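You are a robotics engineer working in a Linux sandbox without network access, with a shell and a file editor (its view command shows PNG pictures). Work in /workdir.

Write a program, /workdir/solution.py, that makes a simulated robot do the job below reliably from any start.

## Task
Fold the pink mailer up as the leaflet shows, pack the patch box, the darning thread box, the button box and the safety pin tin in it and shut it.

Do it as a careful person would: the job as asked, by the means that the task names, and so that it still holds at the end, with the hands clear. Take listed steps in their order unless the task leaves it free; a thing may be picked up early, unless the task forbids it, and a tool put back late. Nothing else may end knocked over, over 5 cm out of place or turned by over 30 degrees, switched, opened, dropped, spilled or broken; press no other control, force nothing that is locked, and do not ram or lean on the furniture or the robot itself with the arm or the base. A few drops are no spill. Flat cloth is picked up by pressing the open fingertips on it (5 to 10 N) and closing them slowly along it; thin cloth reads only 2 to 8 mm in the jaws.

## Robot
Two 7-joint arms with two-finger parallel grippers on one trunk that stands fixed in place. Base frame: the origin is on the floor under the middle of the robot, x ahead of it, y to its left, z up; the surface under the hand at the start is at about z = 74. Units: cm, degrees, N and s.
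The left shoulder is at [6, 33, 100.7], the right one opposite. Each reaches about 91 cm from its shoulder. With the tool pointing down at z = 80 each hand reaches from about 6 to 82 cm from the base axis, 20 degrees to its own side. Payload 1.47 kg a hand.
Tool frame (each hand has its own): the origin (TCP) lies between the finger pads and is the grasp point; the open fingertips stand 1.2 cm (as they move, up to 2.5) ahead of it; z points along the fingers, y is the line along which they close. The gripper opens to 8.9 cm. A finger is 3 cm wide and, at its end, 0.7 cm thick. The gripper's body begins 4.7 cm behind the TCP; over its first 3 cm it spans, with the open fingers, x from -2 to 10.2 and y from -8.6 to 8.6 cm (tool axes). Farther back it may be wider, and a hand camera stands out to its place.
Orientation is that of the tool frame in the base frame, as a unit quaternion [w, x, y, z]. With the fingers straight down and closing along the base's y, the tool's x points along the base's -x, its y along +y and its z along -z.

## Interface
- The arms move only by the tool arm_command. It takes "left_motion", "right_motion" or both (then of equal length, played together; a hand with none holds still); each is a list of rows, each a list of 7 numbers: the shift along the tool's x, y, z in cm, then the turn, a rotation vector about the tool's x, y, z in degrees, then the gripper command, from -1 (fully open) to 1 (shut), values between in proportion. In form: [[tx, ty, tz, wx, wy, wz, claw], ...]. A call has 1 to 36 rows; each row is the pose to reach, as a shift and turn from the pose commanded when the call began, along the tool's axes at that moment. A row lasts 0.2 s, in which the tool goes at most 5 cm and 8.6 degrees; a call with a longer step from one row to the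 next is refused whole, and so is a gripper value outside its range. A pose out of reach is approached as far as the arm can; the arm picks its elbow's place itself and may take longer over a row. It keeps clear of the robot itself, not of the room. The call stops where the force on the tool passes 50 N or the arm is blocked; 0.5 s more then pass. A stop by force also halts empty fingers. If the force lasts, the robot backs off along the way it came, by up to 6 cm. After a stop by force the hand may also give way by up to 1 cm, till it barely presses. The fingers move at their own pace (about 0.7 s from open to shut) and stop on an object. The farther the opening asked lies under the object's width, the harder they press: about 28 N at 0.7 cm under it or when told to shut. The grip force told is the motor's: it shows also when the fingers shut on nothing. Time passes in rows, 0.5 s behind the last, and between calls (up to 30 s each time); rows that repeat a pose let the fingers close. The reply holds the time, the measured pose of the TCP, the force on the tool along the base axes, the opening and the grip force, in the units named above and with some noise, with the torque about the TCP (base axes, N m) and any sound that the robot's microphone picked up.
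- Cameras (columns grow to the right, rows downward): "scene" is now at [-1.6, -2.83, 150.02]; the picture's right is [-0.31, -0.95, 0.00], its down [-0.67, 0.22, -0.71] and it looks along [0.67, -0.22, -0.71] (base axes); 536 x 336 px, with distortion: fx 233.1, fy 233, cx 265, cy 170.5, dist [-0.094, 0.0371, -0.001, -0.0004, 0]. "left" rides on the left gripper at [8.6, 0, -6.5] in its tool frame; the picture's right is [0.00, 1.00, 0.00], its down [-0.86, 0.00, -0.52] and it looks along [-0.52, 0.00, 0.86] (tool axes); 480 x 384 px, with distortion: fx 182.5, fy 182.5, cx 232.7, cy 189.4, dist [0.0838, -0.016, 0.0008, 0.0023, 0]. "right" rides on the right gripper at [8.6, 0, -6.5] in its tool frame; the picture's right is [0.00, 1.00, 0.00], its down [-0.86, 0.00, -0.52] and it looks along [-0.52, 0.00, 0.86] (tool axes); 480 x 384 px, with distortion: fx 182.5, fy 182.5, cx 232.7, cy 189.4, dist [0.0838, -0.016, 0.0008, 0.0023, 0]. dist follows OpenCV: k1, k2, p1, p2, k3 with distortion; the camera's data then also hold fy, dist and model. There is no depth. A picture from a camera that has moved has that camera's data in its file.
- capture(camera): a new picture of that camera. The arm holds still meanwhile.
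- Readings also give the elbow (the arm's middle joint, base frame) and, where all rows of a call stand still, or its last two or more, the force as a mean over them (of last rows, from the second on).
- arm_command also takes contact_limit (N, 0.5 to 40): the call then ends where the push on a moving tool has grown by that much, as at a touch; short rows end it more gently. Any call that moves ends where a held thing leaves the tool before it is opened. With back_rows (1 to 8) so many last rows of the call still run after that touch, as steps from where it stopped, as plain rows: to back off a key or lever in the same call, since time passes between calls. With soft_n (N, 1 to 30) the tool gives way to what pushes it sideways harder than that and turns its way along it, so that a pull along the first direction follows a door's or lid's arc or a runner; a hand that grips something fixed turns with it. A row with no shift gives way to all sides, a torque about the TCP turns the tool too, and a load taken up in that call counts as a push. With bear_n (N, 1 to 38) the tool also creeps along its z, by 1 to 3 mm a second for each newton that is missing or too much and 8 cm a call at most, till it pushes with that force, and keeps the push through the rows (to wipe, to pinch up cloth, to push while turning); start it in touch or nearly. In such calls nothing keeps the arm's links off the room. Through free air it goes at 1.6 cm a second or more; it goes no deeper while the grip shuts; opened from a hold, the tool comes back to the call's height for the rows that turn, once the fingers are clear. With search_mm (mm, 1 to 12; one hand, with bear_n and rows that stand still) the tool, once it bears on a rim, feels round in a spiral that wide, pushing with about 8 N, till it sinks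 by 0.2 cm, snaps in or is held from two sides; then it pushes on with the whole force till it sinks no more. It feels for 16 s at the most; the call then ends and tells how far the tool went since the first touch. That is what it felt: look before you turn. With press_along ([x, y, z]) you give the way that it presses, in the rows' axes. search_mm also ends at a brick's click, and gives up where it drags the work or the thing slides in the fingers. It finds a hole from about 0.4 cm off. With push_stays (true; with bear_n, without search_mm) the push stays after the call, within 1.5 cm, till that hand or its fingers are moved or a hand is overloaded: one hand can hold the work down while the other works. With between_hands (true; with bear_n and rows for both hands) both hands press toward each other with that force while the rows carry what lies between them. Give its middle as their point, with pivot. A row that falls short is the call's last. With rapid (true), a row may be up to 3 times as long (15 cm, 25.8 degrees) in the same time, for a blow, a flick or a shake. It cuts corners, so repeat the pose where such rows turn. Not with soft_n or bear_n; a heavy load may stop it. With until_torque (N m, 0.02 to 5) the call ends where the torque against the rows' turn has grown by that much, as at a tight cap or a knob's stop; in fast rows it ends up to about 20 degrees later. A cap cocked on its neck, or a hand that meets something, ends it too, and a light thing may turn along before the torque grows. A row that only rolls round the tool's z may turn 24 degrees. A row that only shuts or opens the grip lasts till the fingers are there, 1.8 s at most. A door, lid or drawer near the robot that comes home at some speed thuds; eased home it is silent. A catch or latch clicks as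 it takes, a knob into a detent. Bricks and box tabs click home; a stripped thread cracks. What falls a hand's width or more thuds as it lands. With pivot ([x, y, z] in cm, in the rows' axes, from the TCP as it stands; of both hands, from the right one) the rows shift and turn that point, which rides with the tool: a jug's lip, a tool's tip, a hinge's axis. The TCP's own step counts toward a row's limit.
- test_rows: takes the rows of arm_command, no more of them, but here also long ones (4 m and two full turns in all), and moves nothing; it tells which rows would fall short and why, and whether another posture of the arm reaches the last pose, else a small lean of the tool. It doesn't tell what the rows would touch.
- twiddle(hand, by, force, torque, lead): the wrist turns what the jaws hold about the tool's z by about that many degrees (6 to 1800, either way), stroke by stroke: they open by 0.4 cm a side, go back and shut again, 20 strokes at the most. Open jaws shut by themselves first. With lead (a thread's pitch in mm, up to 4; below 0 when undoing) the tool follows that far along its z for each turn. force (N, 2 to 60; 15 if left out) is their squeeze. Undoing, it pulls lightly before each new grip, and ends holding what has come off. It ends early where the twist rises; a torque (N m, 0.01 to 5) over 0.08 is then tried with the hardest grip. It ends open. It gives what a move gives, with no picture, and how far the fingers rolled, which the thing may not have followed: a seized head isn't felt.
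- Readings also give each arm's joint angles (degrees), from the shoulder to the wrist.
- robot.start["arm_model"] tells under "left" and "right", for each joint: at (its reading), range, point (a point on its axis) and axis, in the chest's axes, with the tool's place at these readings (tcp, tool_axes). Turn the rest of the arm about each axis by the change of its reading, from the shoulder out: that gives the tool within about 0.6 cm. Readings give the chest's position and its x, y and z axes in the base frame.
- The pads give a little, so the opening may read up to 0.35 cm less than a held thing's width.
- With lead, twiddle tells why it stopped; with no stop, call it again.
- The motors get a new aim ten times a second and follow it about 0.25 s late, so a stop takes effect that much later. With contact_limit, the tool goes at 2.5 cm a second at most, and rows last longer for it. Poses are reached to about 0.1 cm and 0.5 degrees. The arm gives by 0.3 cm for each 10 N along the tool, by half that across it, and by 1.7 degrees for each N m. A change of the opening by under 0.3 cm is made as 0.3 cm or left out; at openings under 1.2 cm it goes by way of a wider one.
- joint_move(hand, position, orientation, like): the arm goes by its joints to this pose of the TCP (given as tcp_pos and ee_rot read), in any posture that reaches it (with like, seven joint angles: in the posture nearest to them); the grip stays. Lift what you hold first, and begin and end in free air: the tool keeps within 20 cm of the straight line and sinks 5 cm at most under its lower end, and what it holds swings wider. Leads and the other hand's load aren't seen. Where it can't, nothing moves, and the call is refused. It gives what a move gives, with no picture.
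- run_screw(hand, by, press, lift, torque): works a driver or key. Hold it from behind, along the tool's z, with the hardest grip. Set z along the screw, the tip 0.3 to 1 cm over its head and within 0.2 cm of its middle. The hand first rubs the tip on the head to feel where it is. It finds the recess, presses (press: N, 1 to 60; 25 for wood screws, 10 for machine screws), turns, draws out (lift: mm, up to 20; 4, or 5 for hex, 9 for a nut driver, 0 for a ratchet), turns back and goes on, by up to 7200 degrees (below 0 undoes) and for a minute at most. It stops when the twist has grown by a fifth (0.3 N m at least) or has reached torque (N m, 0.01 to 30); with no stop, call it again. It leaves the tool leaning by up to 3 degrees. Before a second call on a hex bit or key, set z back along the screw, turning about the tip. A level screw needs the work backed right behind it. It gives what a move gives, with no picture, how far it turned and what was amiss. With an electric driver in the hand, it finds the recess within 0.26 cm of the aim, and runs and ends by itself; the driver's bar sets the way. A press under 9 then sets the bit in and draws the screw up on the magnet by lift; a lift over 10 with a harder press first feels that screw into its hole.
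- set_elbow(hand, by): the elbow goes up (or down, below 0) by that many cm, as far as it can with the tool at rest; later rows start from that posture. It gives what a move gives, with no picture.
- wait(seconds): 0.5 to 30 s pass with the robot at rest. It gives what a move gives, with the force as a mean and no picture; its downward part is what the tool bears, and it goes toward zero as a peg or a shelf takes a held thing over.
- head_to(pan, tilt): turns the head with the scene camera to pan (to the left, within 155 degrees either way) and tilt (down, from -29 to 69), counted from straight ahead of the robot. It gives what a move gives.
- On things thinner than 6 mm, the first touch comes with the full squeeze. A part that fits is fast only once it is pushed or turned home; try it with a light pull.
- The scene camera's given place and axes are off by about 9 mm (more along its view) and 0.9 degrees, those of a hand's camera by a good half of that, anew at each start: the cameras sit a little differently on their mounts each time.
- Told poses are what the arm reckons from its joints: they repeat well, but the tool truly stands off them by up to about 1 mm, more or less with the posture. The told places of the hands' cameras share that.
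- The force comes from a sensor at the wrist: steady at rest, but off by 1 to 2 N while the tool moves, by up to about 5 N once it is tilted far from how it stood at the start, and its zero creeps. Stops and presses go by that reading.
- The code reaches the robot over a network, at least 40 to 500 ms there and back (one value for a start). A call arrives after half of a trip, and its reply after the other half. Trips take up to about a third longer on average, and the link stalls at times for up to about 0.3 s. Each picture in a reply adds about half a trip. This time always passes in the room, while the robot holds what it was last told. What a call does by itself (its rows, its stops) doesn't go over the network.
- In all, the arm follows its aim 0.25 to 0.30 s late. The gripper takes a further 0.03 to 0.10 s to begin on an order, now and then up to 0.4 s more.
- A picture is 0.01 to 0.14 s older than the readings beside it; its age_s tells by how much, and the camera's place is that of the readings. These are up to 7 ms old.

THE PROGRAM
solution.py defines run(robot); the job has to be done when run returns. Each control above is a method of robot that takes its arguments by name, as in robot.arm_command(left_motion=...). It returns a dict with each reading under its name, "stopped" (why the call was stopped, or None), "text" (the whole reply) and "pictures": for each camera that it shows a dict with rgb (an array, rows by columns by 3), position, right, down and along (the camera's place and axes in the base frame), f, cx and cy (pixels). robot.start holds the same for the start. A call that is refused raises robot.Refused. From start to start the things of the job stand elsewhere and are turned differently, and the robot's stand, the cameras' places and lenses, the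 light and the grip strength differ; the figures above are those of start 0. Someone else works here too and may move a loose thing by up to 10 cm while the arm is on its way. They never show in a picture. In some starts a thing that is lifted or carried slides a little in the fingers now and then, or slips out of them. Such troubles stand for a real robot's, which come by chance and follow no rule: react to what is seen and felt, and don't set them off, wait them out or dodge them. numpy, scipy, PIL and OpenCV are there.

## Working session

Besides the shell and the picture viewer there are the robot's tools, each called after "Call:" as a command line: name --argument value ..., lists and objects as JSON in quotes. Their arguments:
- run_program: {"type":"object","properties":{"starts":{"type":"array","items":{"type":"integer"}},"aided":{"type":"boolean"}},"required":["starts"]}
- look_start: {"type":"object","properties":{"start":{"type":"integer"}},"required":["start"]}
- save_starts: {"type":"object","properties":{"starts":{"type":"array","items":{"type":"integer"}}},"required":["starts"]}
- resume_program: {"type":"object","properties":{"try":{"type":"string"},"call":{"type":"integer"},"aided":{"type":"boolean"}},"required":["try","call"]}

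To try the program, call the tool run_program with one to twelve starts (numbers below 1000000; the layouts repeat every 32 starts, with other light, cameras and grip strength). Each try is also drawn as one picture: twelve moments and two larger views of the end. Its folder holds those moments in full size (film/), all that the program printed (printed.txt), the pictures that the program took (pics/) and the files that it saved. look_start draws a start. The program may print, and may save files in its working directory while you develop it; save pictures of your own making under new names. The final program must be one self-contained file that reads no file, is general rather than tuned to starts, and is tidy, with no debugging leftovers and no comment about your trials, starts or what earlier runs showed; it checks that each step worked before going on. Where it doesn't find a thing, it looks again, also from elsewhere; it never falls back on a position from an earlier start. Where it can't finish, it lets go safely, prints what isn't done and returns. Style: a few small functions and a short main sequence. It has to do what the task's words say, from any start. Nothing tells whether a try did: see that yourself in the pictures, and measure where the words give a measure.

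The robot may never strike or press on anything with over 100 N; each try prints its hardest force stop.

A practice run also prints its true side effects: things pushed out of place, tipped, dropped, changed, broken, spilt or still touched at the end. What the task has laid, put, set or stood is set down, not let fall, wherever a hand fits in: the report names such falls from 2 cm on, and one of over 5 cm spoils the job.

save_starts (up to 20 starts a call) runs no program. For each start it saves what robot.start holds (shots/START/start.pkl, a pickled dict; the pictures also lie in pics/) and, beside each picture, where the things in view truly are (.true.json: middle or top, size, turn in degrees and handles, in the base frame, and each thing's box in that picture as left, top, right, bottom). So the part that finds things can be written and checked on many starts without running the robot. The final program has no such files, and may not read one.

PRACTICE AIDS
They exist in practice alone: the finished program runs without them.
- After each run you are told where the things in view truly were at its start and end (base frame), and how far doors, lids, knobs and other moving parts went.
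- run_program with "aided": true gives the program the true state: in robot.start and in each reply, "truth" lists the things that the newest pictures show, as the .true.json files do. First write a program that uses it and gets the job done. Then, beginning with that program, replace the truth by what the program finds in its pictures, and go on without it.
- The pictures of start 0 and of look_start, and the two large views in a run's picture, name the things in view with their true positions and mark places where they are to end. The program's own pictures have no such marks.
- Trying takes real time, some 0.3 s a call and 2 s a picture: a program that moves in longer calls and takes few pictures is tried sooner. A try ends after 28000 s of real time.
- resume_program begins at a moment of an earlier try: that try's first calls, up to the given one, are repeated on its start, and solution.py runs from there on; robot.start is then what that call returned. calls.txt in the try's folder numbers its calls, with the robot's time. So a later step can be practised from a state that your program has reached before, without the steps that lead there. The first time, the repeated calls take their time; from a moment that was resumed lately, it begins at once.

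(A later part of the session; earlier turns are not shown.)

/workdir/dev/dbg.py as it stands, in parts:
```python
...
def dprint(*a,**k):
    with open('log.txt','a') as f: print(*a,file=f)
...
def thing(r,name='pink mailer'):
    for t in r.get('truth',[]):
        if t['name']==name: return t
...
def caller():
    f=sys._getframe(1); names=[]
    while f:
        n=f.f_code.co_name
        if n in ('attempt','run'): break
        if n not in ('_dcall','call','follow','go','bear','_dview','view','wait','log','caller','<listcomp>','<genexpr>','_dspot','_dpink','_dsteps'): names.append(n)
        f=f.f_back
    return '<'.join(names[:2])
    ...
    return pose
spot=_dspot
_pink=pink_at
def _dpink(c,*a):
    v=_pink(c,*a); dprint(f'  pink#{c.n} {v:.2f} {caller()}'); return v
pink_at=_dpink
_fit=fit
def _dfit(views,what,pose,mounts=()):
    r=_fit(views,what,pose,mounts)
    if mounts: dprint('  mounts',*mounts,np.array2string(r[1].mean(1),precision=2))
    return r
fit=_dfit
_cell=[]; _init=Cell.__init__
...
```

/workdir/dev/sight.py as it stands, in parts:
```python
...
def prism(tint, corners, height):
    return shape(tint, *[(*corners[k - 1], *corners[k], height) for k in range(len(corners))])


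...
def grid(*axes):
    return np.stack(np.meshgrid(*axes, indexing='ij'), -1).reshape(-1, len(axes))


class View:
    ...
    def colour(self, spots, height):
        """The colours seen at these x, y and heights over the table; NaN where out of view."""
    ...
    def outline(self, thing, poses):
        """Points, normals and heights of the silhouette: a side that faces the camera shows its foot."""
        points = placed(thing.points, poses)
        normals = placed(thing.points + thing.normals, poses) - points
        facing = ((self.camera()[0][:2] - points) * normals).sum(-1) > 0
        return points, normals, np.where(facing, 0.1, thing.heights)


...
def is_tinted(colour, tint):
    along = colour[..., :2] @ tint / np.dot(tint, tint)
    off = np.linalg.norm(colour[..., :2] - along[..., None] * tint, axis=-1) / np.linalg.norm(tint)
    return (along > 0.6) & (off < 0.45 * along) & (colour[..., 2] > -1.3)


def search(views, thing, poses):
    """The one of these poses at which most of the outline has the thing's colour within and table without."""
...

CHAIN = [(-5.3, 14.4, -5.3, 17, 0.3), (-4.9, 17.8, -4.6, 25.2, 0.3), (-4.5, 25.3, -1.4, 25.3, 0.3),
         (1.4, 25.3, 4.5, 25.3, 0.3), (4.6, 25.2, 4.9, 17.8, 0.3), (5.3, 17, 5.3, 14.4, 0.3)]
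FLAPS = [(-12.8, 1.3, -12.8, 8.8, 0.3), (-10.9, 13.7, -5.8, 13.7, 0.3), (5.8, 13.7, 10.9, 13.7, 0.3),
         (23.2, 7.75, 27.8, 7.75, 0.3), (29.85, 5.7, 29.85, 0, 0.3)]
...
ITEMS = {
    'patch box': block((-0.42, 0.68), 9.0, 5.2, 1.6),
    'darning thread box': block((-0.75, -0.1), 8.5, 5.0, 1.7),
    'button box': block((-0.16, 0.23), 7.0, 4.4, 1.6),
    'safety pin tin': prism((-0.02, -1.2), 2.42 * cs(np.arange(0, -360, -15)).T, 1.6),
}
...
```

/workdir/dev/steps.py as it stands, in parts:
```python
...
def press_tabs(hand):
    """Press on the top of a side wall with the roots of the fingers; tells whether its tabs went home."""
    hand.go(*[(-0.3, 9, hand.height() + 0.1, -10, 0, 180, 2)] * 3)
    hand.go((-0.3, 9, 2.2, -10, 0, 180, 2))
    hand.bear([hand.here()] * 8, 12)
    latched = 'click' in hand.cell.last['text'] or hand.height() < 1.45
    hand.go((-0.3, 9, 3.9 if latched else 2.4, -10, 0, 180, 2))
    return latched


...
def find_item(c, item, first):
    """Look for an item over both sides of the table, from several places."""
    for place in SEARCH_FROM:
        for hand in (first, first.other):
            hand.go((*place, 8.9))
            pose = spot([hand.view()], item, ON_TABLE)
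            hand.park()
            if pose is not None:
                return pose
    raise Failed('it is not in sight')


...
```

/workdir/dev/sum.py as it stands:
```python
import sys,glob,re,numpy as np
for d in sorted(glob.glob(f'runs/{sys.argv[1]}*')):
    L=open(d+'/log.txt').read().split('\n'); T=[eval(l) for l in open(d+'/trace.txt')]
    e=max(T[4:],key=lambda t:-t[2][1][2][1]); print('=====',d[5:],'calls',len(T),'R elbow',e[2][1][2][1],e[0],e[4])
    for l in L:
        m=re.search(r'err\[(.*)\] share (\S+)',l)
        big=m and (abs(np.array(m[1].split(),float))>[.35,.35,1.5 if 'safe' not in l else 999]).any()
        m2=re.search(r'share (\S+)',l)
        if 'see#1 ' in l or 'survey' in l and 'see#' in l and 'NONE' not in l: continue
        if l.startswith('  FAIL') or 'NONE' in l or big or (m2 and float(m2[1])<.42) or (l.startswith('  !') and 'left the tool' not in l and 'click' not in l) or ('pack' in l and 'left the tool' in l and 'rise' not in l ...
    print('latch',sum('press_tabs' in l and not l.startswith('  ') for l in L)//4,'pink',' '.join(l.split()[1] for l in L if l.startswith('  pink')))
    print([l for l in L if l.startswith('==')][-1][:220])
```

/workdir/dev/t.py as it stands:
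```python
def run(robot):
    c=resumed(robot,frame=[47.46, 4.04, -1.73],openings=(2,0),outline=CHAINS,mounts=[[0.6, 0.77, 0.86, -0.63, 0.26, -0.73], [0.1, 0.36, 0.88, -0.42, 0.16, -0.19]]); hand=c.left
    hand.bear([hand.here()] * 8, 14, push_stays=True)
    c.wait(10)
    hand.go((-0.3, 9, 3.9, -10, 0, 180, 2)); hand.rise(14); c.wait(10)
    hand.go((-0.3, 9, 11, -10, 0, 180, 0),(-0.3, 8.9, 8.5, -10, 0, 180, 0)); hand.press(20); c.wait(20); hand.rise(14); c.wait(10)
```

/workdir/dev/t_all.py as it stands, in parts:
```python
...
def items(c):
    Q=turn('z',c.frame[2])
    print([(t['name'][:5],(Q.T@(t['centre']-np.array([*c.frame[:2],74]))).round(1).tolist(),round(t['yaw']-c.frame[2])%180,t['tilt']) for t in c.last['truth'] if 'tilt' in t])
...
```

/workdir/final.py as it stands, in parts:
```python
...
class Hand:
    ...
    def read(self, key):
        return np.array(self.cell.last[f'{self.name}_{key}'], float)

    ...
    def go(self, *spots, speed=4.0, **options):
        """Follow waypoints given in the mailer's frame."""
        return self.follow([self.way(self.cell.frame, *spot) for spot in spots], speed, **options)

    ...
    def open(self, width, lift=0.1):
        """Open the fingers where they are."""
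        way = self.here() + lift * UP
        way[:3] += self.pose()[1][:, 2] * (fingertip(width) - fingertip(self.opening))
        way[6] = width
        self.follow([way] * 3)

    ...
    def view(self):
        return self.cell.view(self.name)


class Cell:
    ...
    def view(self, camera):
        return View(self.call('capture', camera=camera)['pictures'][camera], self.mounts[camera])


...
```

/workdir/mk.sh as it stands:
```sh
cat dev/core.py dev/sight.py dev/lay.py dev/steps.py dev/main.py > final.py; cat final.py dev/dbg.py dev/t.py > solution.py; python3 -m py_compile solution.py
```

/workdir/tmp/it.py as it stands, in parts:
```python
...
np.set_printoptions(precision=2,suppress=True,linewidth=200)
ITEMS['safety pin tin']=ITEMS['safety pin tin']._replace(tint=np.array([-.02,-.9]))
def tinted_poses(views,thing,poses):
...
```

```bash
cd /workdir && python3 - <<'E'
s=open('dev/sight.py').read()
s=s.replace("return (along > 0.6) & (off","return (along > 0.6) & (along < 2) & (off").replace("prism((-0.02, -1.2),","prism((-0.02, -0.95),")
s=s.replace('''

CHAIN = [''','''

def likeness(view, item, poses, blur):
    """How much of an item's top and foot falls on edges of the picture and has the item's colour within."""
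    points, normals, heights = view.outline(item, poses)
    steps = [view.colour(points + blur * normals, height) - view.colour(points - blur * normals, height)
             for height in (heights, item.heights)]
    sharp = np.tanh(2.5 * np.nan_to_num(np.linalg.norm(steps, axis=-1))).mean(0)
    return (sharp * is_tinted(view.colour(points - max(blur, 0.3) * normals, item.heights), item.tint)).mean(1)


def spot_item(view, item, poses):
    """The pose of an item in this view, near one of these poses, or None."""
    pose = search([view], item, poses)
    if pose is not None:
        for blur in (0.6, 0.25, 0.12):
            poses = pose + blur / 3 * grid(range(-6, 7), range(-6, 7), range(-120, 121, 15))
            scores = likeness(view, item, poses, blur)
            pose = poses[scores.argmax()]
        if scores.max() > 0.42:
            return pose


CHAIN = [''')
open('dev/sight.py','w').write(s)
s=open('dev/steps.py').read()
s=s.replace("spot([hand.view()], item,","spot_item(hand.view(), item,")
s=s.replace('''    hand.go((-0.3, 9, 3.9 if latched else 2.4, -10, 0, 180, 2))
''','''    hand.go((-0.3, 9, 3, -10, 0, 180, 3.5))
''').replace('''    hand.go((-0.3, 9, 2.2, -10, 0, 180, 2))
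''','''    hand.go((-0.3, 9, 2.2, -10, 0, 180, 2))
''')
s=s.replace('''    hand.go((-0.3, 9, 3, -10, 0, 180, 3.5))
''','''    hand.open(3.5, 0.5)
''')
open('dev/steps.py','w').write(s)
s=open('dev/dbg.py').read()
s=s.replace('''spot=_dspot
''','''spot=_dspot
_spoti=spot_item
def _dspoti(view,what,poses):
    pose=_spoti(view,what,poses); c=_cell[0]; name=next(k for k,v in ITEMS.items() if v is what); t=thing(c.last,name); e=''
    if pose is None: dprint(f'  see#{c.n} {name[:4]} NONE {caller()}'); return
    if t:
        e=pose-[*t['centre'][:2],t['yaw']]; e[2]=((e[2]+90)%180-90)*(name[0]!='s'); e=np.array2string(e,precision=2)
    dprint(f'  see#{c.n} {name[:4]} {pose} err{e} share {likeness(view,what,pose[None],.12)[0]:.2f} {caller()}')
    return pose
spot_item=_dspoti
''').replace("'_dspot',","'_dspot','_dspoti',")
open('dev/dbg.py','w').write(s)
s=open('tmp/it.py').read()
a=s.index("ITEMS['safety"); b=s.index('R={}')
s=s[:a]+'''_si=spot_item; _l=likeness; S=[0]
def likeness(*a):
    r=_l(*a); S[0]=r.max(); return r
def spot_item(*a):
    S[0]=0; q=_si(*a); return (np.array([0,0,0]) if q is None else q),S[0]
'''+s[b:]
open('tmp/it.py','w').write(s)
s=open('dev/sum.py').read()
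s=s.replace("[.35,.35,1.5","[.45,.45,2").replace("float(m2[1])<.42","float(m2[1])<(.42 if 'pink' in l else .58)")
open('dev/sum.py','w').write(s)
E
: > dev/t.py; sh mk.sh; python3 tmp/it.py 057 058_start7 060; grep -h "held" runs/060*/log.txt | grep -v '!' | sed 's/F\[[^]]*\]//;s/dM.*held/held/' | cut -c1-100 | head -16
```

```text
('butt', 'find_item') 7 max [0.14 0.17 0.45] rms [0.11 0.08 0.22] score [0.69 0.7  0.7 ] ('058_start7', '262') 0.4
('butt', 'pick_up') 21 max [0.29 0.11 1.25] rms [0.19 0.06 0.42] score [0.62 0.63 0.66] ('060_start9', '271') 0.3
('darn', 'find_item') 6 max [0.15 0.25 0.5 ] rms [0.11 0.15 0.37] score [0.66 0.69 0.71] ('060_start28', '305') 0.4
('darn', 'pick_up') 18 max [0.32 0.25 1.25] rms [0.15 0.16 0.56] score [0.62 0.64 0.71] ('060_start28', '312') 0.4
('patc', 'find_item') 6 max [0.12 0.13 1.2 ] rms [0.07 0.08 0.6 ] score [0.71 0.71 0.72] ('060_start9', '216') 0.5
('patc', 'pick_up') 18 max [0.27 0.2  1.05] rms [0.13 0.11 0.47] score [0.72 0.73 0.76] ('058_start7', '219') 0.4
('safe', 'find_item') 6 max [0.2  0.17 0.  ] rms [0.13 0.11 0.  ] score [0.73 0.74 0.75] ('058_start7', '305') 0.4
('safe', 'pick_up') 18 max [0.51 0.35 0.  ] rms [0.23 0.2  0.  ] score [0.67 0.72 0.75] ('057_start7', '312') 0.4
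darning thread box [(0.07, '057_start21', '271', [0, 0, 0]), (0.06, '057_start21', '218', [0, 0, 0]), (0.01, '058_start7', '305', [0, 0, 0])]
safety pin tin [(0.1, '060_start26', '283', [0, 0, 0]), (0.09, '060_start26', '235', [0, 0, 0]), (0.09, '060_start9', '216', [0, 0, 0])]
patch box [(0.08, '060_start26', '259', [0, 0, 0]), (0.08, '060_start26', '283', [0, 0, 0]), (0.08, '060_start9', '264', [0, 0, 0])]
button box [(0.27, '060_start9', '240', [0, 0, 0]), (0.26, '060_start9', '288', [0, 0, 0]), (0.25, '060_start26', '307', [0, 0, 0])]
#245 pick_up<pack L[ 2.3 37.4  0.5]  w5.12  held[ 0.3 -0.1  0.5] yaw-1 tilt0 t534.4
#246 pack L[ 2.2 37.4 10.5]  w5.12  held[ 0.2 -0.   0.5] yaw-1 tilt0 t536.1
#247 pack L[-7. 21. 11.]  w5.12  held[0.3 0.1 0.4] yaw-1 tilt10 t538.6
#248 pack L[-2.9  4.9 11. ]  w5.12  held[ 0.3 -0.   0.4] yaw-0 tilt1 t541.0
#249 pack L[ 0.3 -0.  10.5]  w5.12  held[0.3 0.  0.4] yaw-0 tilt0 t542.5
#250 set_down<pack L[0.4 0.1 2. ]  w5.12  held[ 0.2 -0.   0.4] yaw-1 tilt1 t547.0
#251 set_down<pack L[0.4 0.  0.7]  w5.12  held[ 0.2 -0.   0.4] yaw-0 tilt0 t549.1
#269 pick_up<pack R[  3.1 -34.2   0.5]  w4.93  held[-0.  -0.   0.5] yaw-0 tilt0 t573.7
#270 pack R[  3.  -34.2  10.6]  w4.93  held[-0.1 -0.   0.5] yaw-0 tilt0 t575.4
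#271 pack R[ -7.  -21.   10.8]  w4.93  held[-0.1 -0.1  0.5] yaw1 tilt9 t578.0
#272 pack R[-3. -5. 11.]  w4.93  held[-0.1  0.   0.5] yaw0 tilt1 t580.5
#273 pack R[ 0.4 -0.  10.4]  w4.93  held[-0.1 -0.   0.5] yaw-0 tilt0 t582.0
#274 set_down<pack R[0.3 0.  3.6]  w4.93  held[ 0.3 -0.  -2.5] yaw-0 tilt0 t585.7
#275 set_down<pack R[0.4 0.  2.3]  w4.93  held[ 0.1 -0.1 -1.2] yaw0 tilt0 t587.7
#293 pick_up<pack L[-10.4  42.9   0.5]  w4.42  held[ 0.2 -0.   0.4] yaw-0 tilt0 t612.5
#294 pack L[-10.5  42.9  10.5]  w4.42  held[0.3 0.  0.5] yaw0 tilt0 t614.1
```

Call:
run_program --starts '[32,33,34,35,36,37]' --aided true

```text
start 32: the program ran to its end; ended at 827 s after 386 calls; force stops 0; side effects: none; picture: runs/062_start32/film.png
truly, at the start (base frame, cm): pink mailer middle [56.8, -5.0, 74.1], turned -90.0 degrees; patch box middle [69.4, 27.9, 74.8], turned 165.0 degrees; pink mailer inside top [57.2, -5.0, 74.3], turned -90.0 degrees; darning thread box middle [56.3, -39.1, 74.8], turned -70.0 degrees; button box middle [52.5, 28.9, 74.8], turned -16.0 degrees; safety pin tin middle [67.7, -34.7, 74.8], turned -20.0 degrees; pink mailer right inner wall middle [56.8, -26.5, 74.1], turned to 0.0 degrees (shut 90.0, open 0.0); pink mailer right wall top middle [56.8, -22.4, 74.1], turned to 0.0 degrees (shut 90.0, open 0.0); pink mailer right front ear middle [48.0, -16.3, 74.1], turned to -0.0 degrees (shut 90.0, open 0.0); pink mailer right outer wall middle [56.8, -18.2, 74.1], turned to -0.0 degrees (shut 90.0, open 0.0); pink mailer right back ear middle [65.7, -16.3, 74.1], turned to 0.0 degrees (shut 90.0, open 0.0); pink mailer left front ear middle [47.9, 6.3, 74.1], turned to -0.0 degrees (shut 90.0, open 0.0); pink mailer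 left wall top middle [56.8, 12.4, 74.1], turned to 0.0 degrees (shut 90.0, open 0.0); pink mailer front wall middle [47.8, -5.0, 74.1], turned to -0.0 degrees (shut 90.0, open 0.0); pink mailer left outer wall middle [56.8, 8.2, 74.1], turned to -0.0 degrees (shut 90.0, open 0.0); pink mailer left inner wall middle [56.8, 16.5, 74.1], turned to 0.0 degrees (shut 90.0, open 0.0)
truly, at the end (base frame, cm): pink mailer right wall top middle [49.4, -13.4, 81.9], turned to 89.0 degrees (shut 90.0, open 0.0); pink mailer left wall top middle [49.4, 4.7, 81.9], turned to 87.7 degrees (shut 90.0, open 0.0); pink mailer right outer wall middle [49.4, -13.7, 78.0], turned to 89.7 degrees (shut 90.0, open 0.0); pink mailer right lid wing middle [49.7, -12.4, 78.8], turned to 93.2 degrees (shut 90.0, open 0.0); pink mailer right inner wall middle [49.4, -13.0, 78.1], turned to 90.5 degrees (shut 90.0, open 0.0); pink mailer left outer wall middle [49.4, 5.0, 78.0], turned to 89.7 degrees (shut 90.0, open 0.0); pink mailer left lid wing middle [49.7, 3.8, 78.8], turned to 90.8 degrees (shut 90.0, open 0.0); pink mailer left inner wall middle [49.4, 4.3, 78.1], turned to 91.8 degrees (shut 90.0, open 0.0); pink mailer lid middle [49.4, -4.4, 81.6], turned to 91.5 degrees (shut 90.0, open 0.0); pink mailer front wall middle [44.2, -4.3, 78.0], turned to 89.3 degrees (shut 90.0, open 0.0); pink mailer tuck flap middle [44.5, -4.3, 77.9], turned to 88.2 degrees (shut 90.0, open 0.0); pink mailer back wall middle [54.5, -4.4, 78.0], turned to 91.0 degrees (shut 90.0, open 0.0)
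truly, parts that move: pink mailer right inner wall turns from 90 (shut) to 0 (open) degrees: 0 at the start, 0 to 110.3 on the way, 90.5 at the end; pink mailer right wall top turns from 90 (shut) to 0 (open) degrees: 0 at the start, -1 to 98.8 on the way, 89 at the end; pink mailer right front ear turns from 90 (shut) to 0 (open) degrees: -0 at the start, -27.8 to 152.7 on the way, 89.5 at the end; pink mailer right outer wall turns from 90 (shut) to 0 (open) degrees: -0 at the start, -0 to 90.3 on the way, 89.7 at the end; pink mailer right back ear turns from 90 (shut) to 0 (open) degrees: 0 at the start, -68.6 to 147.7 on the way, 89.5 at the end; pink mailer left front ear turns from 90 (shut) to 0 (open) degrees: -0 at the start, -27.8 to 148.1 on the way, 89.5 at the end; pink mailer left wall top turns from 90 (shut) to 0 (open) degrees: 0 at the start, 0 to 97.9 on the way, 87.7 at the end; pink mailer front wall turns from 90 (shut) to 0 (open) degrees: -0 at the start, -0.5 to 148.7 on the way, 89.3 at the end
The mailer is folded, packed and shut.

start 33: the program ran to its end; ended at 995 s after 456 calls; force stops 0; side effects: none; picture: runs/062_start33/film.png
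truly, at the start (base frame, cm): pink mailer middle [61.7, -2.0, 74.1], turned 55.0 degrees; patch box middle [62.4, 37.2, 74.8], turned 39.0 degrees; pink mailer inside top [61.4, -1.8, 74.3], turned 55.0 degrees; darning thread box middle [53.3, -32.0, 74.8], turned 96.0 degrees; button box middle [47.2, 38.7, 74.8], turned 143.0 degrees; safety pin tin middle [64.3, -34.0, 74.8], turned -42.0 degrees; pink mailer tuck flap middle [40.2, 13.1, 74.1], turned to -0.0 degrees (shut 90.0, open 0.0); pink mailer left inner wall middle [49.3, -19.6, 74.1], turned to 0.0 degrees (shut 90.0, open 0.0); pink mailer left wall top middle [51.7, -16.2, 74.1], turned to 0.0 degrees (shut 90.0, open 0.0); pink mailer left outer wall middle [54.1, -12.8, 74.1], turned to -0.0 degrees (shut 90.0, open 0.0); pink mailer left back ear middle [48.0, -6.2, 74.1], turned to 0.0 degrees (shut 90.0, open 0.0); pink mailer lid middle [47.1, 8.2, 74.1], turned to -0.0 degrees (shut 90.0, open 0.0); pink mailer left lid wing middle [40.8, -0.9, 74.1], turned to 0.0 degrees (shut 90.0, open 0.0); pink mailer right lid wing middle [53.6, 17.2, 74.1], turned to 0.0 degrees (shut 90.0, open 0.0); pink mailer left front ear middle [62.4, -16.4, 74.1], turned to -0.0 degrees (shut 90.0, open 0.0); pink mailer back wall middle [54.3, 3.2, 74.1], turned to -0.0 degrees (shut 90.0, open 0.0)
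truly, at the end (base frame, cm): pink mailer right wall top middle [47.8, -6.8, 81.9], turned to 88.6 degrees (shut 90.0, open 0.0); pink mailer left wall top middle [47.6, 11.3, 81.9], turned to 88.1 degrees (shut 90.0, open 0.0); pink mailer right outer wall middle [47.8, -7.1, 78.0], turned to 89.7 degrees (shut 90.0, open 0.0); pink mailer right lid wing middle [48.0, -5.8, 78.8], turned to 93.0 degrees (shut 90.0, open 0.0); pink mailer left outer wall middle [47.6, 11.6, 78.0], turned to 89.7 degrees (shut 90.0, open 0.0); pink mailer left lid wing middle [47.9, 10.4, 78.8], turned to 90.8 degrees (shut 90.0, open 0.0); pink mailer lid middle [47.7, 2.3, 81.6], turned to 91.5 degrees (shut 90.0, open 0.0); pink mailer front wall middle [42.5, 2.2, 78.0], turned to 89.3 degrees (shut 90.0, open 0.0); pink mailer tuck flap middle [42.8, 2.2, 77.9], turned to 88.2 degrees (shut 90.0, open 0.0); pink mailer back wall middle [52.8, 2.3, 78.0], turned to 91.0 degrees (shut 90.0, open 0.0)
truly, parts that move: pink mailer tuck flap turns from 90 (shut) to 0 (open) degrees: -0 at the start, -0 to 116.1 on the way, 88.2 at the end; pink mailer left inner wall turns from 90 (shut) to 0 (open) degrees: 0 at the start, 0 to 109.6 on the way, 91.4 at the end; pink mailer left wall top turns from 90 (shut) to 0 (open) degrees: 0 at the start, 0 to 96.2 on the way, 88.1 at the end; pink mailer left outer wall turns from 90 (shut) to 0 (open) degrees: -0 at the start, -0 to 90.3 on the way, 89.7 at the end; pink mailer left back ear turns from 90 (shut) to 0 (open) degrees: 0 at the start, -69.6 to 143.9 on the way, 89.5 at the end; pink mailer lid turns from 90 (shut) to 0 (open) degrees: -0 at the start, -1.1 to 91.5 on the way, 91.5 at the end; pink mailer left lid wing turns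 from 90 (shut) to 0 (open) degrees: 0 at the start, 0 to 157.8 on the way, 90.8 at the end; pink mailer right lid wing turns from 90 (shut) to 0 (open) degrees: 0 at the start, 0 to 161.2 on the way, 93 at the end
Trouble trying to pack the darning thread box: it slipped out of the fingers.
The mailer is folded, packed and shut.

start 34: the program ran to its end; ended at 783 s after 372 calls; force stops 0; side effects: none; picture: runs/062_start34/film.png
truly, at the start (base frame, cm): pink mailer middle [46.8, 0.0, 74.1], turned -90.0 degrees; patch box middle [52.3, 34.3, 74.8], turned 44.0 degrees; pink mailer inside top [47.2, 0.0, 74.3], turned -90.0 degrees; darning thread box middle [45.9, -36.0, 74.8], turned -141.0 degrees; button box middle [41.7, 39.7, 74.8], turned 61.0 degrees; safety pin tin middle [55.7, -36.3, 74.8], turned -67.0 degrees; pink mailer right wall top middle [46.8, -17.4, 74.1], turned to 0.0 degrees (shut 90.0, open 0.0); pink mailer right outer wall middle [46.8, -13.2, 74.1], turned to -0.0 degrees (shut 90.0, open 0.0); pink mailer right inner wall middle [46.8, -21.5, 74.1], turned to 0.0 degrees (shut 90.0, open 0.0); pink mailer right back ear middle [55.7, -11.3, 74.1], turned to 0.0 degrees (shut 90.0, open 0.0); pink mailer right front ear middle [37.9, -11.3, 74.1], turned to -0.0 degrees (shut 90.0, open 0.0); pink mailer left wall top middle [46.8, 17.4, 74.1], turned to 0.0 degrees (shut 90.0, open 0.0); pink mailer left inner wall middle [46.8, 21.5, 74.1], turned to 0.0 degrees (shut 90.0, open 0.0); pink mailer left outer wall middle [46.8, 13.2, 74.1], turned to -0.0 degrees (shut 90.0, open 0.0); pink mailer left front ear middle [37.9, 11.3, 74.1], turned to -0.0 degrees (shut 90.0, open 0.0); pink mailer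 right lid wing middle [64.5, -11.0, 74.1], turned to 0.0 degrees (shut 90.0, open 0.0)
truly, at the end (base frame, cm): pink mailer right wall top middle [46.5, -9.4, 81.8], turned to 90.6 degrees (shut 90.0, open 0.0); pink mailer left wall top middle [47.2, 8.7, 81.9], turned to 88.8 degrees (shut 90.0, open 0.0); pink mailer right outer wall middle [46.4, -9.7, 78.0], turned to 89.7 degrees (shut 90.0, open 0.0); pink mailer right lid wing middle [46.8, -8.4, 78.8], turned to 92.4 degrees (shut 90.0, open 0.0); pink mailer right inner wall middle [46.5, -9.0, 78.1], turned to 88.9 degrees (shut 90.0, open 0.0); pink mailer left outer wall middle [47.2, 9.0, 78.0], turned to 89.7 degrees (shut 90.0, open 0.0); pink mailer left lid wing middle [47.4, 7.8, 78.8], turned to 91.6 degrees (shut 90.0, open 0.0); pink mailer left inner wall middle [47.2, 8.3, 78.1], turned to 90.7 degrees (shut 90.0, open 0.0); pink mailer lid middle [46.9, -0.3, 81.6], turned to 91.5 degrees (shut 90.0, open 0.0); pink mailer front wall middle [41.6, -0.1, 78.0], turned to 89.3 degrees (shut 90.0, open 0.0); pink mailer tuck flap middle [41.9, -0.1, 77.9], turned to 88.2 degrees (shut 90.0, open 0.0); pink mailer back wall middle [51.9, -0.6, 78.0], turned to 91.0 degrees (shut 90.0, open 0.0)
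truly, parts that move: pink mailer right wall top turns from 90 (shut) to 0 (open) degrees: 0 at the start, -1 to 98 on the way, 90.6 at the end; pink mailer right outer wall turns from 90 (shut) to 0 (open) degrees: -0 at the start, -0 to 90.3 on the way, 89.7 at the end; pink mailer right inner wall turns from 90 (shut) to 0 (open) degrees: 0 at the start, 0 to 110 on the way, 88.9 at the end; pink mailer right back ear turns from 90 (shut) to 0 (open) degrees: 0 at the start, -68.6 to 148 on the way, 89.5 at the end; pink mailer right front ear turns from 90 (shut) to 0 (open) degrees: -0 at the start, -27.8 to 147.9 on the way, 89.5 at the end; pink mailer left wall top turns from 90 (shut) to 0 (open) degrees: 0 at the start, 0 to 97.4 on the way, 88.8 at the end; pink mailer left inner wall turns from 90 (shut) to 0 (open) degrees: 0 at the start, 0 to 109.4 on the way, 90.7 at the end; pink mailer left outer wall turns from 90 (shut) to 0 (open) degrees: -0 at the start, -0 to 90.3 on the way, 89.7 at the end
The mailer is folded, packed and shut.

start 35: the program ran to its end; ended at 973 s after 456 calls; force stops 0; side effects: none; picture: runs/062_start35/film.png
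truly, at the start (base frame, cm): pink mailer middle [53.9, -9.6, 74.1], turned -84.0 degrees; patch box middle [63.3, 21.2, 74.8], turned -162.0 degrees; pink mailer inside top [54.3, -9.6, 74.3], turned -84.0 degrees; darning thread box middle [49.1, -47.8, 74.8], turned -81.0 degrees; button box middle [49.4, 24.4, 74.8], turned -76.0 degrees; safety pin tin middle [61.0, -50.2, 74.8], turned -165.0 degrees; pink mailer left front ear middle [43.9, 0.7, 74.1], turned to -0.0 degrees (shut 90.0, open 0.0); pink mailer right front ear middle [46.3, -21.8, 74.1], turned to -0.0 degrees (shut 90.0, open 0.0); pink mailer left wall top middle [52.0, 7.7, 74.1], turned to 0.0 degrees (shut 90.0, open 0.0); pink mailer left outer wall middle [52.5, 3.5, 74.1], turned to -0.0 degrees (shut 90.0, open 0.0); pink mailer left inner wall middle [51.6, 11.7, 74.1], turned to 0.0 degrees (shut 90.0, open 0.0); pink mailer front wall middle [45.0, -10.6, 74.1], turned to 0.0 degrees (shut 90.0, open 0.0); pink mailer right wall top middle [55.7, -26.9, 74.1], turned to 0.0 degrees (shut 90.0, open 0.0); pink mailer right outer wall middle [55.3, -22.7, 74.1], turned to -0.0 degrees (shut 90.0, open 0.0); pink mailer right inner wall middle [56.2, -31.0, 74.1], turned to 0.0 degrees (shut 90.0, open 0.0); pink mailer left back ear middle [61.5, 2.5, 74.1], turned to 0.0 degrees (shut 90.0, open 0.0)
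truly, at the end (base frame, cm): pink mailer middle [46.5, -15.4, 74.1], turned -139.0 degrees; pink mailer right lid wing middle [40.0, -20.3, 82.3], turned to 91.6 degrees (shut 90.0, open 0.0); pink mailer right wall top middle [39.7, -21.3, 81.8], turned to 90.6 degrees (shut 90.0, open 0.0); pink mailer tuck flap middle [42.3, -10.5, 86.5], turned to 52.1 degrees (shut 90.0, open 0.0); pink mailer left lid wing middle [52.3, -9.6, 82.3], turned to 90.7 degrees (shut 90.0, open 0.0); pink mailer right outer wall middle [39.5, -21.5, 78.0], turned to 89.7 degrees (shut 90.0, open 0.0); pink mailer left wall top middle [53.3, -9.5, 81.9], turned to 88.1 degrees (shut 90.0, open 0.0); pink mailer lid middle [47.1, -16.1, 84.7], turned to 54.0 degrees (shut 90.0, open 0.0); pink mailer left outer wall middle [53.6, -9.3, 78.0], turned to 89.7 degrees (shut 90.0, open 0.0); pink mailer front wall middle [43.2, -11.6, 78.0], turned to 91.0 degrees (shut 90.0, open 0.0); pink mailer back wall middle [49.9, -19.2, 78.0], turned to 91.0 degrees (shut 90.0, open 0.0)
truly, parts that move: pink mailer left front ear turns from 90 (shut) to 0 (open) degrees: -0 at the start, -25.3 to 147.8 on the way, 89.5 at the end; pink mailer right front ear turns from 90 (shut) to 0 (open) degrees: -0 at the start, -25.3 to 150.2 on the way, 89.5 at the end; pink mailer left wall top turns from 90 (shut) to 0 (open) degrees: 0 at the start, 0 to 96.2 on the way, 88.1 at the end; pink mailer left outer wall turns from 90 (shut) to 0 (open) degrees: -0 at the start, -0 to 90.3 on the way, 89.7 at the end; pink mailer left inner wall turns from 90 (shut) to 0 (open) degrees: 0 at the start, 0 to 110 on the way, 91.3 at the end; pink mailer front wall turns from 90 (shut) to 0 (open) degrees: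 0 at the start, 0 to 147.4 on the way, 91 at the end; pink mailer right wall top turns from 90 (shut) to 0 (open) degrees: 0 at the start, -0.9 to 98.1 on the way, 90.6 at the end; pink mailer right outer wall turns from 90 (shut) to 0 (open) degrees: -0 at the start, -0 to 90.1 on the way, 89.7 at the end
Trouble trying to shut the lid: the lid does not go down.
Trouble trying to shut the lid: the lid does not go down.
Trouble trying to shut the lid: the lid does not go down.
Trouble trying to shut the lid: the mailer is not in sight.
Not done: shut the lid

start 36: the program ran to its end; ended at 828 s after 405 calls; force stops 0; side effects: none; picture: runs/062_start36/film.png
truly, at the start (base frame, cm): pink mailer middle [51.7, 6.6, 74.1], turned -80.0 degrees; patch box middle [62.3, 30.4, 74.8], turned -113.0 degrees; pink mailer inside top [52.1, 6.7, 74.3], turned -80.0 degrees; darning thread box middle [47.5, -36.4, 74.8], turned -23.0 degrees; button box middle [49.6, 39.9, 74.8], turned -171.0 degrees; safety pin tin middle [63.5, -31.8, 74.8], turned 85.0 degrees; pink mailer left front ear middle [41.1, 16.2, 74.1], turned to -0.0 degrees (shut 90.0, open 0.0); pink mailer left outer wall middle [49.5, 19.6, 74.1], turned to -0.0 degrees (shut 90.0, open 0.0); pink mailer left wall top middle [48.8, 23.8, 74.1], turned to 0.0 degrees (shut 90.0, open 0.0); pink mailer left inner wall middle [48.1, 27.8, 74.1], turned to 0.0 degrees (shut 90.0, open 0.0); pink mailer front wall middle [42.9, 5.1, 74.1], turned to -0.0 degrees (shut 90.0, open 0.0); pink mailer left back ear middle [58.5, 19.2, 74.1], turned to 0.0 degrees (shut 90.0, open 0.0); pink mailer right front ear middle [44.9, -6.0, 74.1], turned to -0.0 degrees (shut 90.0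, open 0.0); pink mailer right inner wall middle [55.4, -14.5, 74.1], turned to 0.0 degrees (shut 90.0, open 0.0); pink mailer right wall top middle [54.7, -10.5, 74.1], turned to 0.0 degrees (shut 90.0, open 0.0); pink mailer right outer wall middle [54.0, -6.4, 74.1], turned to -0.0 degrees (shut 90.0, open 0.0)
truly, at the end (base frame, cm): pink mailer right wall top middle [45.7, -10.9, 81.9], turned to 87.8 degrees (shut 90.0, open 0.0); pink mailer left wall top middle [46.2, 7.1, 81.9], turned to 86.1 degrees (shut 90.0, open 0.0); pink mailer right front ear middle [42.8, -10.9, 77.9], turned to 89.5 degrees (shut 90.0, open 0.0); pink mailer right outer wall middle [45.7, -11.3, 78.0], turned to 89.7 degrees (shut 90.0, open 0.0); pink mailer right lid wing middle [46.0, -10.0, 78.8], turned to 92.8 degrees (shut 90.0, open 0.0); pink mailer right inner wall middle [45.7, -10.6, 78.1], turned to 91.6 degrees (shut 90.0, open 0.0); pink mailer left outer wall middle [46.2, 7.4, 78.0], turned to 89.7 degrees (shut 90.0, open 0.0); pink mailer left lid wing middle [46.5, 6.1, 78.8], turned to 92.9 degrees (shut 90.0, open 0.0); pink mailer left inner wall middle [46.2, 6.7, 78.1], turned to 93.3 degrees (shut 90.0, open 0.0); pink mailer lid middle [46.0, -1.9, 81.6], turned to 91.5 degrees (shut 90.0, open 0.0); pink mailer front wall middle [40.7, -1.8, 78.0], turned to 89.3 degrees (shut 90.0, open 0.0); pink mailer tuck flap middle [41.0, -1.8, 77.9], turned to 88.2 degrees (shut 90.0, open 0.0); pink mailer back wall middle [51.0, -2.1, 78.0], turned to 91.0 degrees (shut 90.0, open 0.0)
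truly, parts that move: pink mailer left front ear turns from 90 (shut) to 0 (open) degrees: -0 at the start, -25.7 to 150.7 on the way, 89.5 at the end; pink mailer left outer wall turns from 90 (shut) to 0 (open) degrees: -0 at the start, -0 to 90.3 on the way, 89.7 at the end; pink mailer left wall top turns from 90 (shut) to 0 (open) degrees: 0 at the start, 0 to 94.1 on the way, 86.1 at the end; pink mailer left inner wall turns from 90 (shut) to 0 (open) degrees: 0 at the start, 0 to 106.6 on the way, 93.3 at the end; pink mailer front wall turns from 90 (shut) to 0 (open) degrees: -0 at the start, -0.5 to 147.6 on the way, 89.3 at the end; pink mailer left back ear turns from 90 (shut) to 0 (open) degrees: 0 at the start, -68.8 to 144.1 on the way, 89.5 at the end; pink mailer right front ear turns from 90 (shut) to 0 (open) degrees: -0 at the start, -25.7 to 149.7 on the way, 89.5 at the end; pink mailer right inner wall turns from 90 (shut) to 0 (open) degrees: 0 at the start, 0 to 110 on the way, 91.6 at the end
The mailer is folded, packed and shut.

start 37: the program ran to its end; ended at 851 s after 378 calls; force stops 0; side effects: none; picture: runs/062_start37/film.png
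truly, at the start (base frame, cm): pink mailer middle [46.8, -1.0, 74.1], turned -95.0 degrees; patch box middle [59.3, 31.0, 74.8], turned 140.0 degrees; pink mailer inside top [47.2, -1.1, 74.3], turned -95.0 degrees; darning thread box middle [43.5, -33.8, 74.8], turned -55.0 degrees; button box middle [47.7, 31.1, 74.8], turned 89.0 degrees; safety pin tin middle [54.9, -31.3, 74.8], turned -40.0 degrees; pink mailer left wall top middle [48.2, 16.3, 74.1], turned to 0.0 degrees (shut 90.0, open 0.0); pink mailer left inner wall middle [48.6, 20.4, 74.1], turned to 0.0 degrees (shut 90.0, open 0.0); pink mailer left outer wall middle [47.9, 12.1, 74.1], turned to -0.0 degrees (shut 90.0, open 0.0); pink mailer left front ear middle [38.9, 10.9, 74.1], turned to -0.0 degrees (shut 90.0, open 0.0); pink mailer left back ear middle [56.5, 9.5, 74.1], turned to 0.0 degrees (shut 90.0, open 0.0); pink mailer front wall middle [37.9, -0.3, 74.1], turned to -0.0 degrees (shut 90.0, open 0.0); pink mailer right inner wall middle [45.0, -22.4, 74.1], turned to 0.0 degrees (shut 90.0, open 0.0); pink mailer right wall top middle [45.4, -18.4, 74.1], turned to 0.0 degrees (shut 90.0, open 0.0); pink mailer right outer wall middle [45.7, -14.2, 74.1], turned to -0.0 degrees (shut 90.0, open 0.0); pink mailer right front ear middle [37.0, -11.5, 74.1], turned to -0.0 degrees (shut 90.0, open 0.0)
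truly, at the end (base frame, cm): pink mailer right wall top middle [45.8, -11.3, 81.9], turned to 86.3 degrees (shut 90.0, open 0.0); pink mailer left wall top middle [46.7, 6.7, 81.9], turned to 88.1 degrees (shut 90.0, open 0.0); pink mailer right outer wall middle [45.8, -11.6, 78.0], turned to 89.7 degrees (shut 90.0, open 0.0); pink mailer right lid wing middle [46.1, -10.3, 78.8], turned to 93.5 degrees (shut 90.0, open 0.0); pink mailer right inner wall middle [45.8, -10.9, 78.1], turned to 93.1 degrees (shut 90.0, open 0.0); pink mailer left outer wall middle [46.7, 7.0, 78.0], turned to 89.7 degrees (shut 90.0, open 0.0); pink mailer left lid wing middle [46.9, 5.8, 78.8], turned to 91.7 degrees (shut 90.0, open 0.0); pink mailer lid middle [46.3, -2.3, 81.6], turned to 91.5 degrees (shut 90.0, open 0.0); pink mailer front wall middle [41.0, -2.0, 78.0], turned to 89.3 degrees (shut 90.0, open 0.0); pink mailer tuck flap middle [41.3, -2.1, 77.9], turned to 88.2 degrees (shut 90.0, open 0.0); pink mailer back wall middle [51.3, -2.5, 78.0], turned to 91.0 degrees (shut 90.0, open 0.0)
truly, parts that move: pink mailer left wall top turns from 90 (shut) to 0 (open) degrees: 0 at the start, 0 to 97.7 on the way, 88.1 at the end; pink mailer left inner wall turns from 90 (shut) to 0 (open) degrees: 0 at the start, 0 to 107.7 on the way, 91.4 at the end; pink mailer left outer wall turns from 90 (shut) to 0 (open) degrees: -0 at the start, -0 to 90.2 on the way, 89.7 at the end; pink mailer left front ear turns from 90 (shut) to 0 (open) degrees: -0 at the start, -21.7 to 146.7 on the way, 89.5 at the end; pink mailer left back ear turns from 90 (shut) to 0 (open) degrees: 0 at the start, -68.2 to 147.4 on the way, 89.5 at the end; pink mailer front wall turns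 from 90 (shut) to 0 (open) degrees: -0 at the start, -0 to 146.4 on the way, 89.3 at the end; pink mailer right inner wall turns from 90 (shut) to 0 (open) degrees: 0 at the start, 0 to 110.3 on the way, 93.1 at the end; pink mailer right wall top turns from 90 (shut) to 0 (open) degrees: 0 at the start, -1 to 98.1 on the way, 86.3 at the end
The mailer is folded, packed and shut.
```

```bash
cd /workdir && python3 dev/sum.py 062
```

```text
===== 062_start32 calls 386 R elbow -37.03 289 park<find_item
latch 2 pink 1.00 0.00 0.00 0.00 0.00 0.00 0.00 0.00 0.00 0.00 0.00 0.00
== 386 shut the lid True LWt=88 LbE=90 LfE=90 LiW=92 LlG=91 LoW=90 RWt=89 RbE=90 RfE=90 RiW=90 RlG=93 RoW=90 T=88 bW=91 fW=89 l=92
===== 062_start33 calls 456 R elbow -37.9 329 pack
  !50 rise<park left hand out of reach, approached as far as the arm can: row 4 (row 4: the arm is stretched; short by 1.2 cm and 0.0 degrees)
  !300 pack stopped in row 6 (right hand): the held thing left the tool
  FAIL#301 it slipped out of the fingers
latch 2 pink 1.00 0.00 0.00 0.00 0.00 0.00 0.00 0.00 0.00 0.00 0.00 0.00
== 456 shut the lid True LWt=88 LbE=90 LfE=90 LiW=91 LlG=91 LoW=90 RWt=89 RbE=90 RfE=90 RiW=91 RlG=93 RoW=90 T=88 bW=91 fW=89 l=92
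===== 062_start34 calls 372 R elbow -36.4 116 park<locate
latch 2 pink 1.00 0.00 0.00 0.00 0.00 0.00 0.00 0.00 0.00 0.00 0.00 0.00
== 372 shut the lid True LWt=89 LbE=90 LfE=90 LiW=91 LlG=92 LoW=90 RWt=91 RbE=90 RfE=90 RiW=89 RlG=92 RoW=90 T=88 bW=91 fW=89 l=92
===== 062_start35 calls 456 R elbow -39.91 158 fold_ear<fold_ears
  FAIL#393 the lid does not go down
  see#398 pink [ 46.3 -13.7 -28.4] err[-0.46  0.31 -0.36] share 0.85 locate<look
  FAIL#418 the lid does not go down
  FAIL#444 the lid does not go down
  see#450 pink NONE locate<look
  see#454 pink NONE locate<look
latch 2 pink 1.00 0.00 0.00 0.00 0.00 0.00 0.00 0.00 0.00
== 456 shut the lid False LWt=88 LbE=90 LfE=90 LiW=91 LlG=91 LoW=90 RWt=91 RbE=90 RfE=90 RiW=89 RlG=92 RoW=90 T=52 bW=91 fW=91 l=54
===== 062_start36 calls 405 R elbow -36.71 81 park<locate
  see#239 patc [62.1 30.3 67.1] err[-0.23 -0.13  0.1 ] share 0.57 pick_up<pack
  see#259 darn [ 47.7 -36.7 157.9] err[ 0.17 -0.25  0.95] share 0.56 pick_up<pack
latch 2 pink 1.00 0.00 0.00 0.00 0.00 0.00 0.00 0.00 0.00 0.00 0.00 0.00
== 405 shut the lid True LWt=86 LbE=90 LfE=90 LiW=93 LlG=93 LoW=90 RWt=88 RbE=90 RfE=90 RiW=92 RlG=93 RoW=90 T=88 bW=91 fW=89 l=92
===== 062_start37 calls 378 R elbow -37.0 122 park<locate
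latch 2 pink 1.00 0.00 0.00 0.00 0.00 0.00 0.00 0.00 0.00 0.00 0.00 0.00
== 378 shut the lid True LWt=88 LbE=90 LfE=90 LiW=91 LlG=92 LoW=90 RWt=86 RbE=90 RfE=90 RiW=93 RlG=94 RoW=90 T=88 bW=91 fW=89 l=92
```

```bash
cd /workdir && sed -n '/^>> .* fold the tuck/,/FAIL/p' runs/062_start35/log.txt | cut -c1-125 | grep -v "left the tool" | sed 's/<shut_lid//;s/<fold_flap//' | tail -32; echo; sed -n '/^>> .* shut the lid/,$p' runs/062_start34/log.txt | cut -c1-110 | head -19;  grep -A6 "^#297 " runs/062_start33/log.txt | cut -c1-140; grep "see#.*darn" runs/062_start33/log.txt | cut -c1-70 | sed -n '4,5p'
```

```text
#364 fold_flap 
#365 fold_flap L[ 0.2 15.9 20. ] F[-1.3 -2.2 -2. ] l=2
#366 fold_flap L[-3.9 24.  22. ] F[-1.  -0.7 -0.5] 
#367 rise<leave_rim R[-5.4 -1.4 12.8] F[ 0.2 -0.9 -0.8] T=50
#368 rise<leave_rim R[-5.2 -1.  14. ] F[-0.  -0.5 -0.7] 
#369 leave_rim R[ -8.1 -18.   18. ] F[-0.7 -0.2  0.2] 
#370 park<locate JM 
#371 park<locate JM 
  see#373 pink [ 46.3 -12.6   0.1] err[-0.13  0.06  0.05] share 0.98 locate<look
== 373 fold the tuck flap True LWt=89 LbE=90 LfE=90 LiW=91 LlG=91 LoW=90 RWt=91 RbE=90 RfE=90 RiW=88 RlG=92 RoW=90 T=50 bW=91
>> 373 shut the lid | frame=[46.27, -12.64, 0.05] mounts=[[-0.31, 0.13, 0.55, 0.43, -0.46, 0.35], [0.48, -0.02, -0.16, 0.17, 
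#374 shut_lid L[ 3.4 -0.  25.9] F[-0.3  0.5  0.3] 
#375 shut_lid L[ 3.3 -0.  18.1] F[-0.8 -0.7  2.3] T=83 l=4
#376 shut_lid L[ 1.1 -0.  16.9] F[ 0.1 -0.8  3. ] T=86 l=12
#377 shut_lid L[ 0.5  0.  15.7] F[-0.2  1.   2.7] T=93 l=17
#378 shut_lid L[-0.1 -0.  14.4] F[-0.5 -0.5  2.8] T=99 l=23
#379 shut_lid L[-0.2 -0.  13.1] F[-0.3  0.1  3.7] T=108 l=25
#380 shut_lid L[-0.3 -0.1 12. ] F[0.5 0.1 5.4] T=112 l=30
#381 shut_lid L[-0.6 -0.1 11.1] F[ 0.7 -0.4  6.9] l=39
#382 shut_lid L[-0.8 -0.1 10.7] F[-0.1 -0.8  8.3] l=45
#383 shut_lid L[-0.8 -0.1 10.5] F[-0.2 -1.2 12.1] w6.08 l=47 held[ 0.1 -1.6 -4.5] yaw14 tilt0 t861.6
#384 shut_lid L[-1.9  0.1  9.3] F[-0.6 -1.6  6.1] T=83 l=67
#385 shut_lid L[-2.2  0.2  9.3] F[ 1.5 -0.4  4.3] T=70
#386 shut_lid L[-2.5  0.1  9. ] F[1.3 1.8 4.4] T=65 l=72
#387 shut_lid L[-2.7  0.   8.7] F[1.4 2.1 4.8] l=77
#388 shut_lid L[-2.8  0.   8.3] F[0.6 2.  5. ] l=83
#389 shut_lid L[-2.5 -0.   8.1] F[1.8 1.1 7.5] T=61
#390 rise L[-2.8  0.  11.5] F[0.  0.1 0.5] l=57 dM[-0.4 -0.2 -0.1] tilt0
#391 shut_lid L[-3.6 -0.1  9.5] F[-0.4  0.3  1.5] T=65 l=79 dM[  0.7  -1.5 -27.1] tilt0
#392 press L[-3.5 -0.1  8.4] F[-1.9  1.7  7.7] T=53 l=86 dM[  0.7  -1.5 -27.1] tilt0
#393 press L[-3.5 -0.1  8.3] F[-0.4  0.5 11. ] T=49 dM[  0.7  -1.5 -27.1] tilt0
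  FAIL#393 the lid does not go down

>> 345 shut the lid | frame=[47.58, -0.03, -2.67] mounts=[[0.03, -0.26, -0.66, 0.39, -0.05, -0.19], [0.34, 0.2
#346 shut_lid L[ 3.5 -0.  26. ] F[-0.1  0.4 -0.1] 
#347 shut_lid L[ 3.2 -0.  18.1] F[-1.1  1.1  2.2] T=85 l=3
#348 shut_lid L[ 1.1  0.  16.9] F[ 0.  -0.7  2.3] T=87 bW=91 l=11
#349 shut_lid L[ 0.5  0.  15.6] F[0.2 0.9 2.7] T=95 l=16
#350 shut_lid L[-0.   0.  14.6] F[-0.6  0.8  3.2] T=100 l=22
#351 shut_lid L[-0.2 -0.  13. ] F[0.4 0.5 2.5] T=113 dM[-0.3 -0.3  0.7] tilt0
#352 shut_lid L[-0.4 -0.1 12. ] F[1.3 0.3 5.9] T=117 l=27 dM[-0.4 -0.3  0.7] tilt0
#353 shut_lid L[-0.4 -0.1 11.2] F[1.1 0.6 7.2] T=120 l=32 dM[-0.4 -0.3  0.7] tilt0
#354 shut_lid L[-0.8 -0.  10.7] F[ 1.1 -1.1  8.4] T=118 l=41 dM[-0.4 -0.3  0.7] tilt0
#355 shut_lid L[-0.9 -0.  10.3] F[ 0.3 -1.   9.1] l=47 dM[-0.4 -0.3  0.7] tilt0
#356 shut_lid L[-1.6  0.1  9.7] F[2.8 0.1 8.2] T=110 l=54 dM[-0.5 -0.2  0.7] tilt0
#357 shut_lid L[-2.4  0.1  9.3] F[3.4 0.5 6.2] l=61 dM[-0.7 -0.2  0.7] tilt0
#358 shut_lid L[-2.6  0.1  9. ] F[1.5 2.7 6.4] T=106 l=68 dM[-0.7 -0.2  0.7] tilt0
#359 shut_lid L[-2.7  0.1  8.6] F[0.9 3.2 5.6] T=101 l=76 dM[-0.7 -0.3  0.7] tilt0
#360 shut_lid L[-2.8 -0.   8.2] F[0.7 2.6 5.2] T=95 l=84 dM[-0.8 -0.3  0.7] tilt0
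#361 shut_lid L[-2.8 -0.   7.9] F[0.8 1.6 5.4] T=89 l=90 dM[-0.8 -0.3  0.7] tilt0
#362 rise<shut_lid L[-2.8 -0.1 11.8] F[0.2 0.4 0.1]  dM[-0.8 -0.3  0.7] tilt0
#363 shut_lid L[-3.5 -0.   9.5] F[0.1 0.5 0. ]  dM[-0.8 -0.3  0.7] tilt0
#297 pick_up<pack R[  5.2 -34.2   2.5] F[-0.  -0.1  0.7] 
#298 pick_up<pack R[  5.2 -34.2   0.6] F[0.1 0.3 0.4] 
#299 pick_up<pack R[  5.2 -34.1   0.5] F[ 0.3 -0.3  0.4] w4.93  held[ 0.3 -0.1  0.5] yaw-0 tilt0 t663.7
#300 pack R[  5.2 -34.2  10.5] F[ 0.3 -0.3  0.2] 
  !300 pack stopped in row 6 (right hand): the held thing left the tool
#301 pack R[  5.2 -34.1  10.6] F[ 0.2 -0.2  0.3] 
  FAIL#301 it slipped out of the fingers
  see#296 darn [ 53.2 -31.7  96.1] err[-0.05  0.29  0.1 ] share 0.84 p
  see#307 darn [ 53.2 -32.   96.6] err[0.03 0.14 0.6 ] share 0.79 find
```

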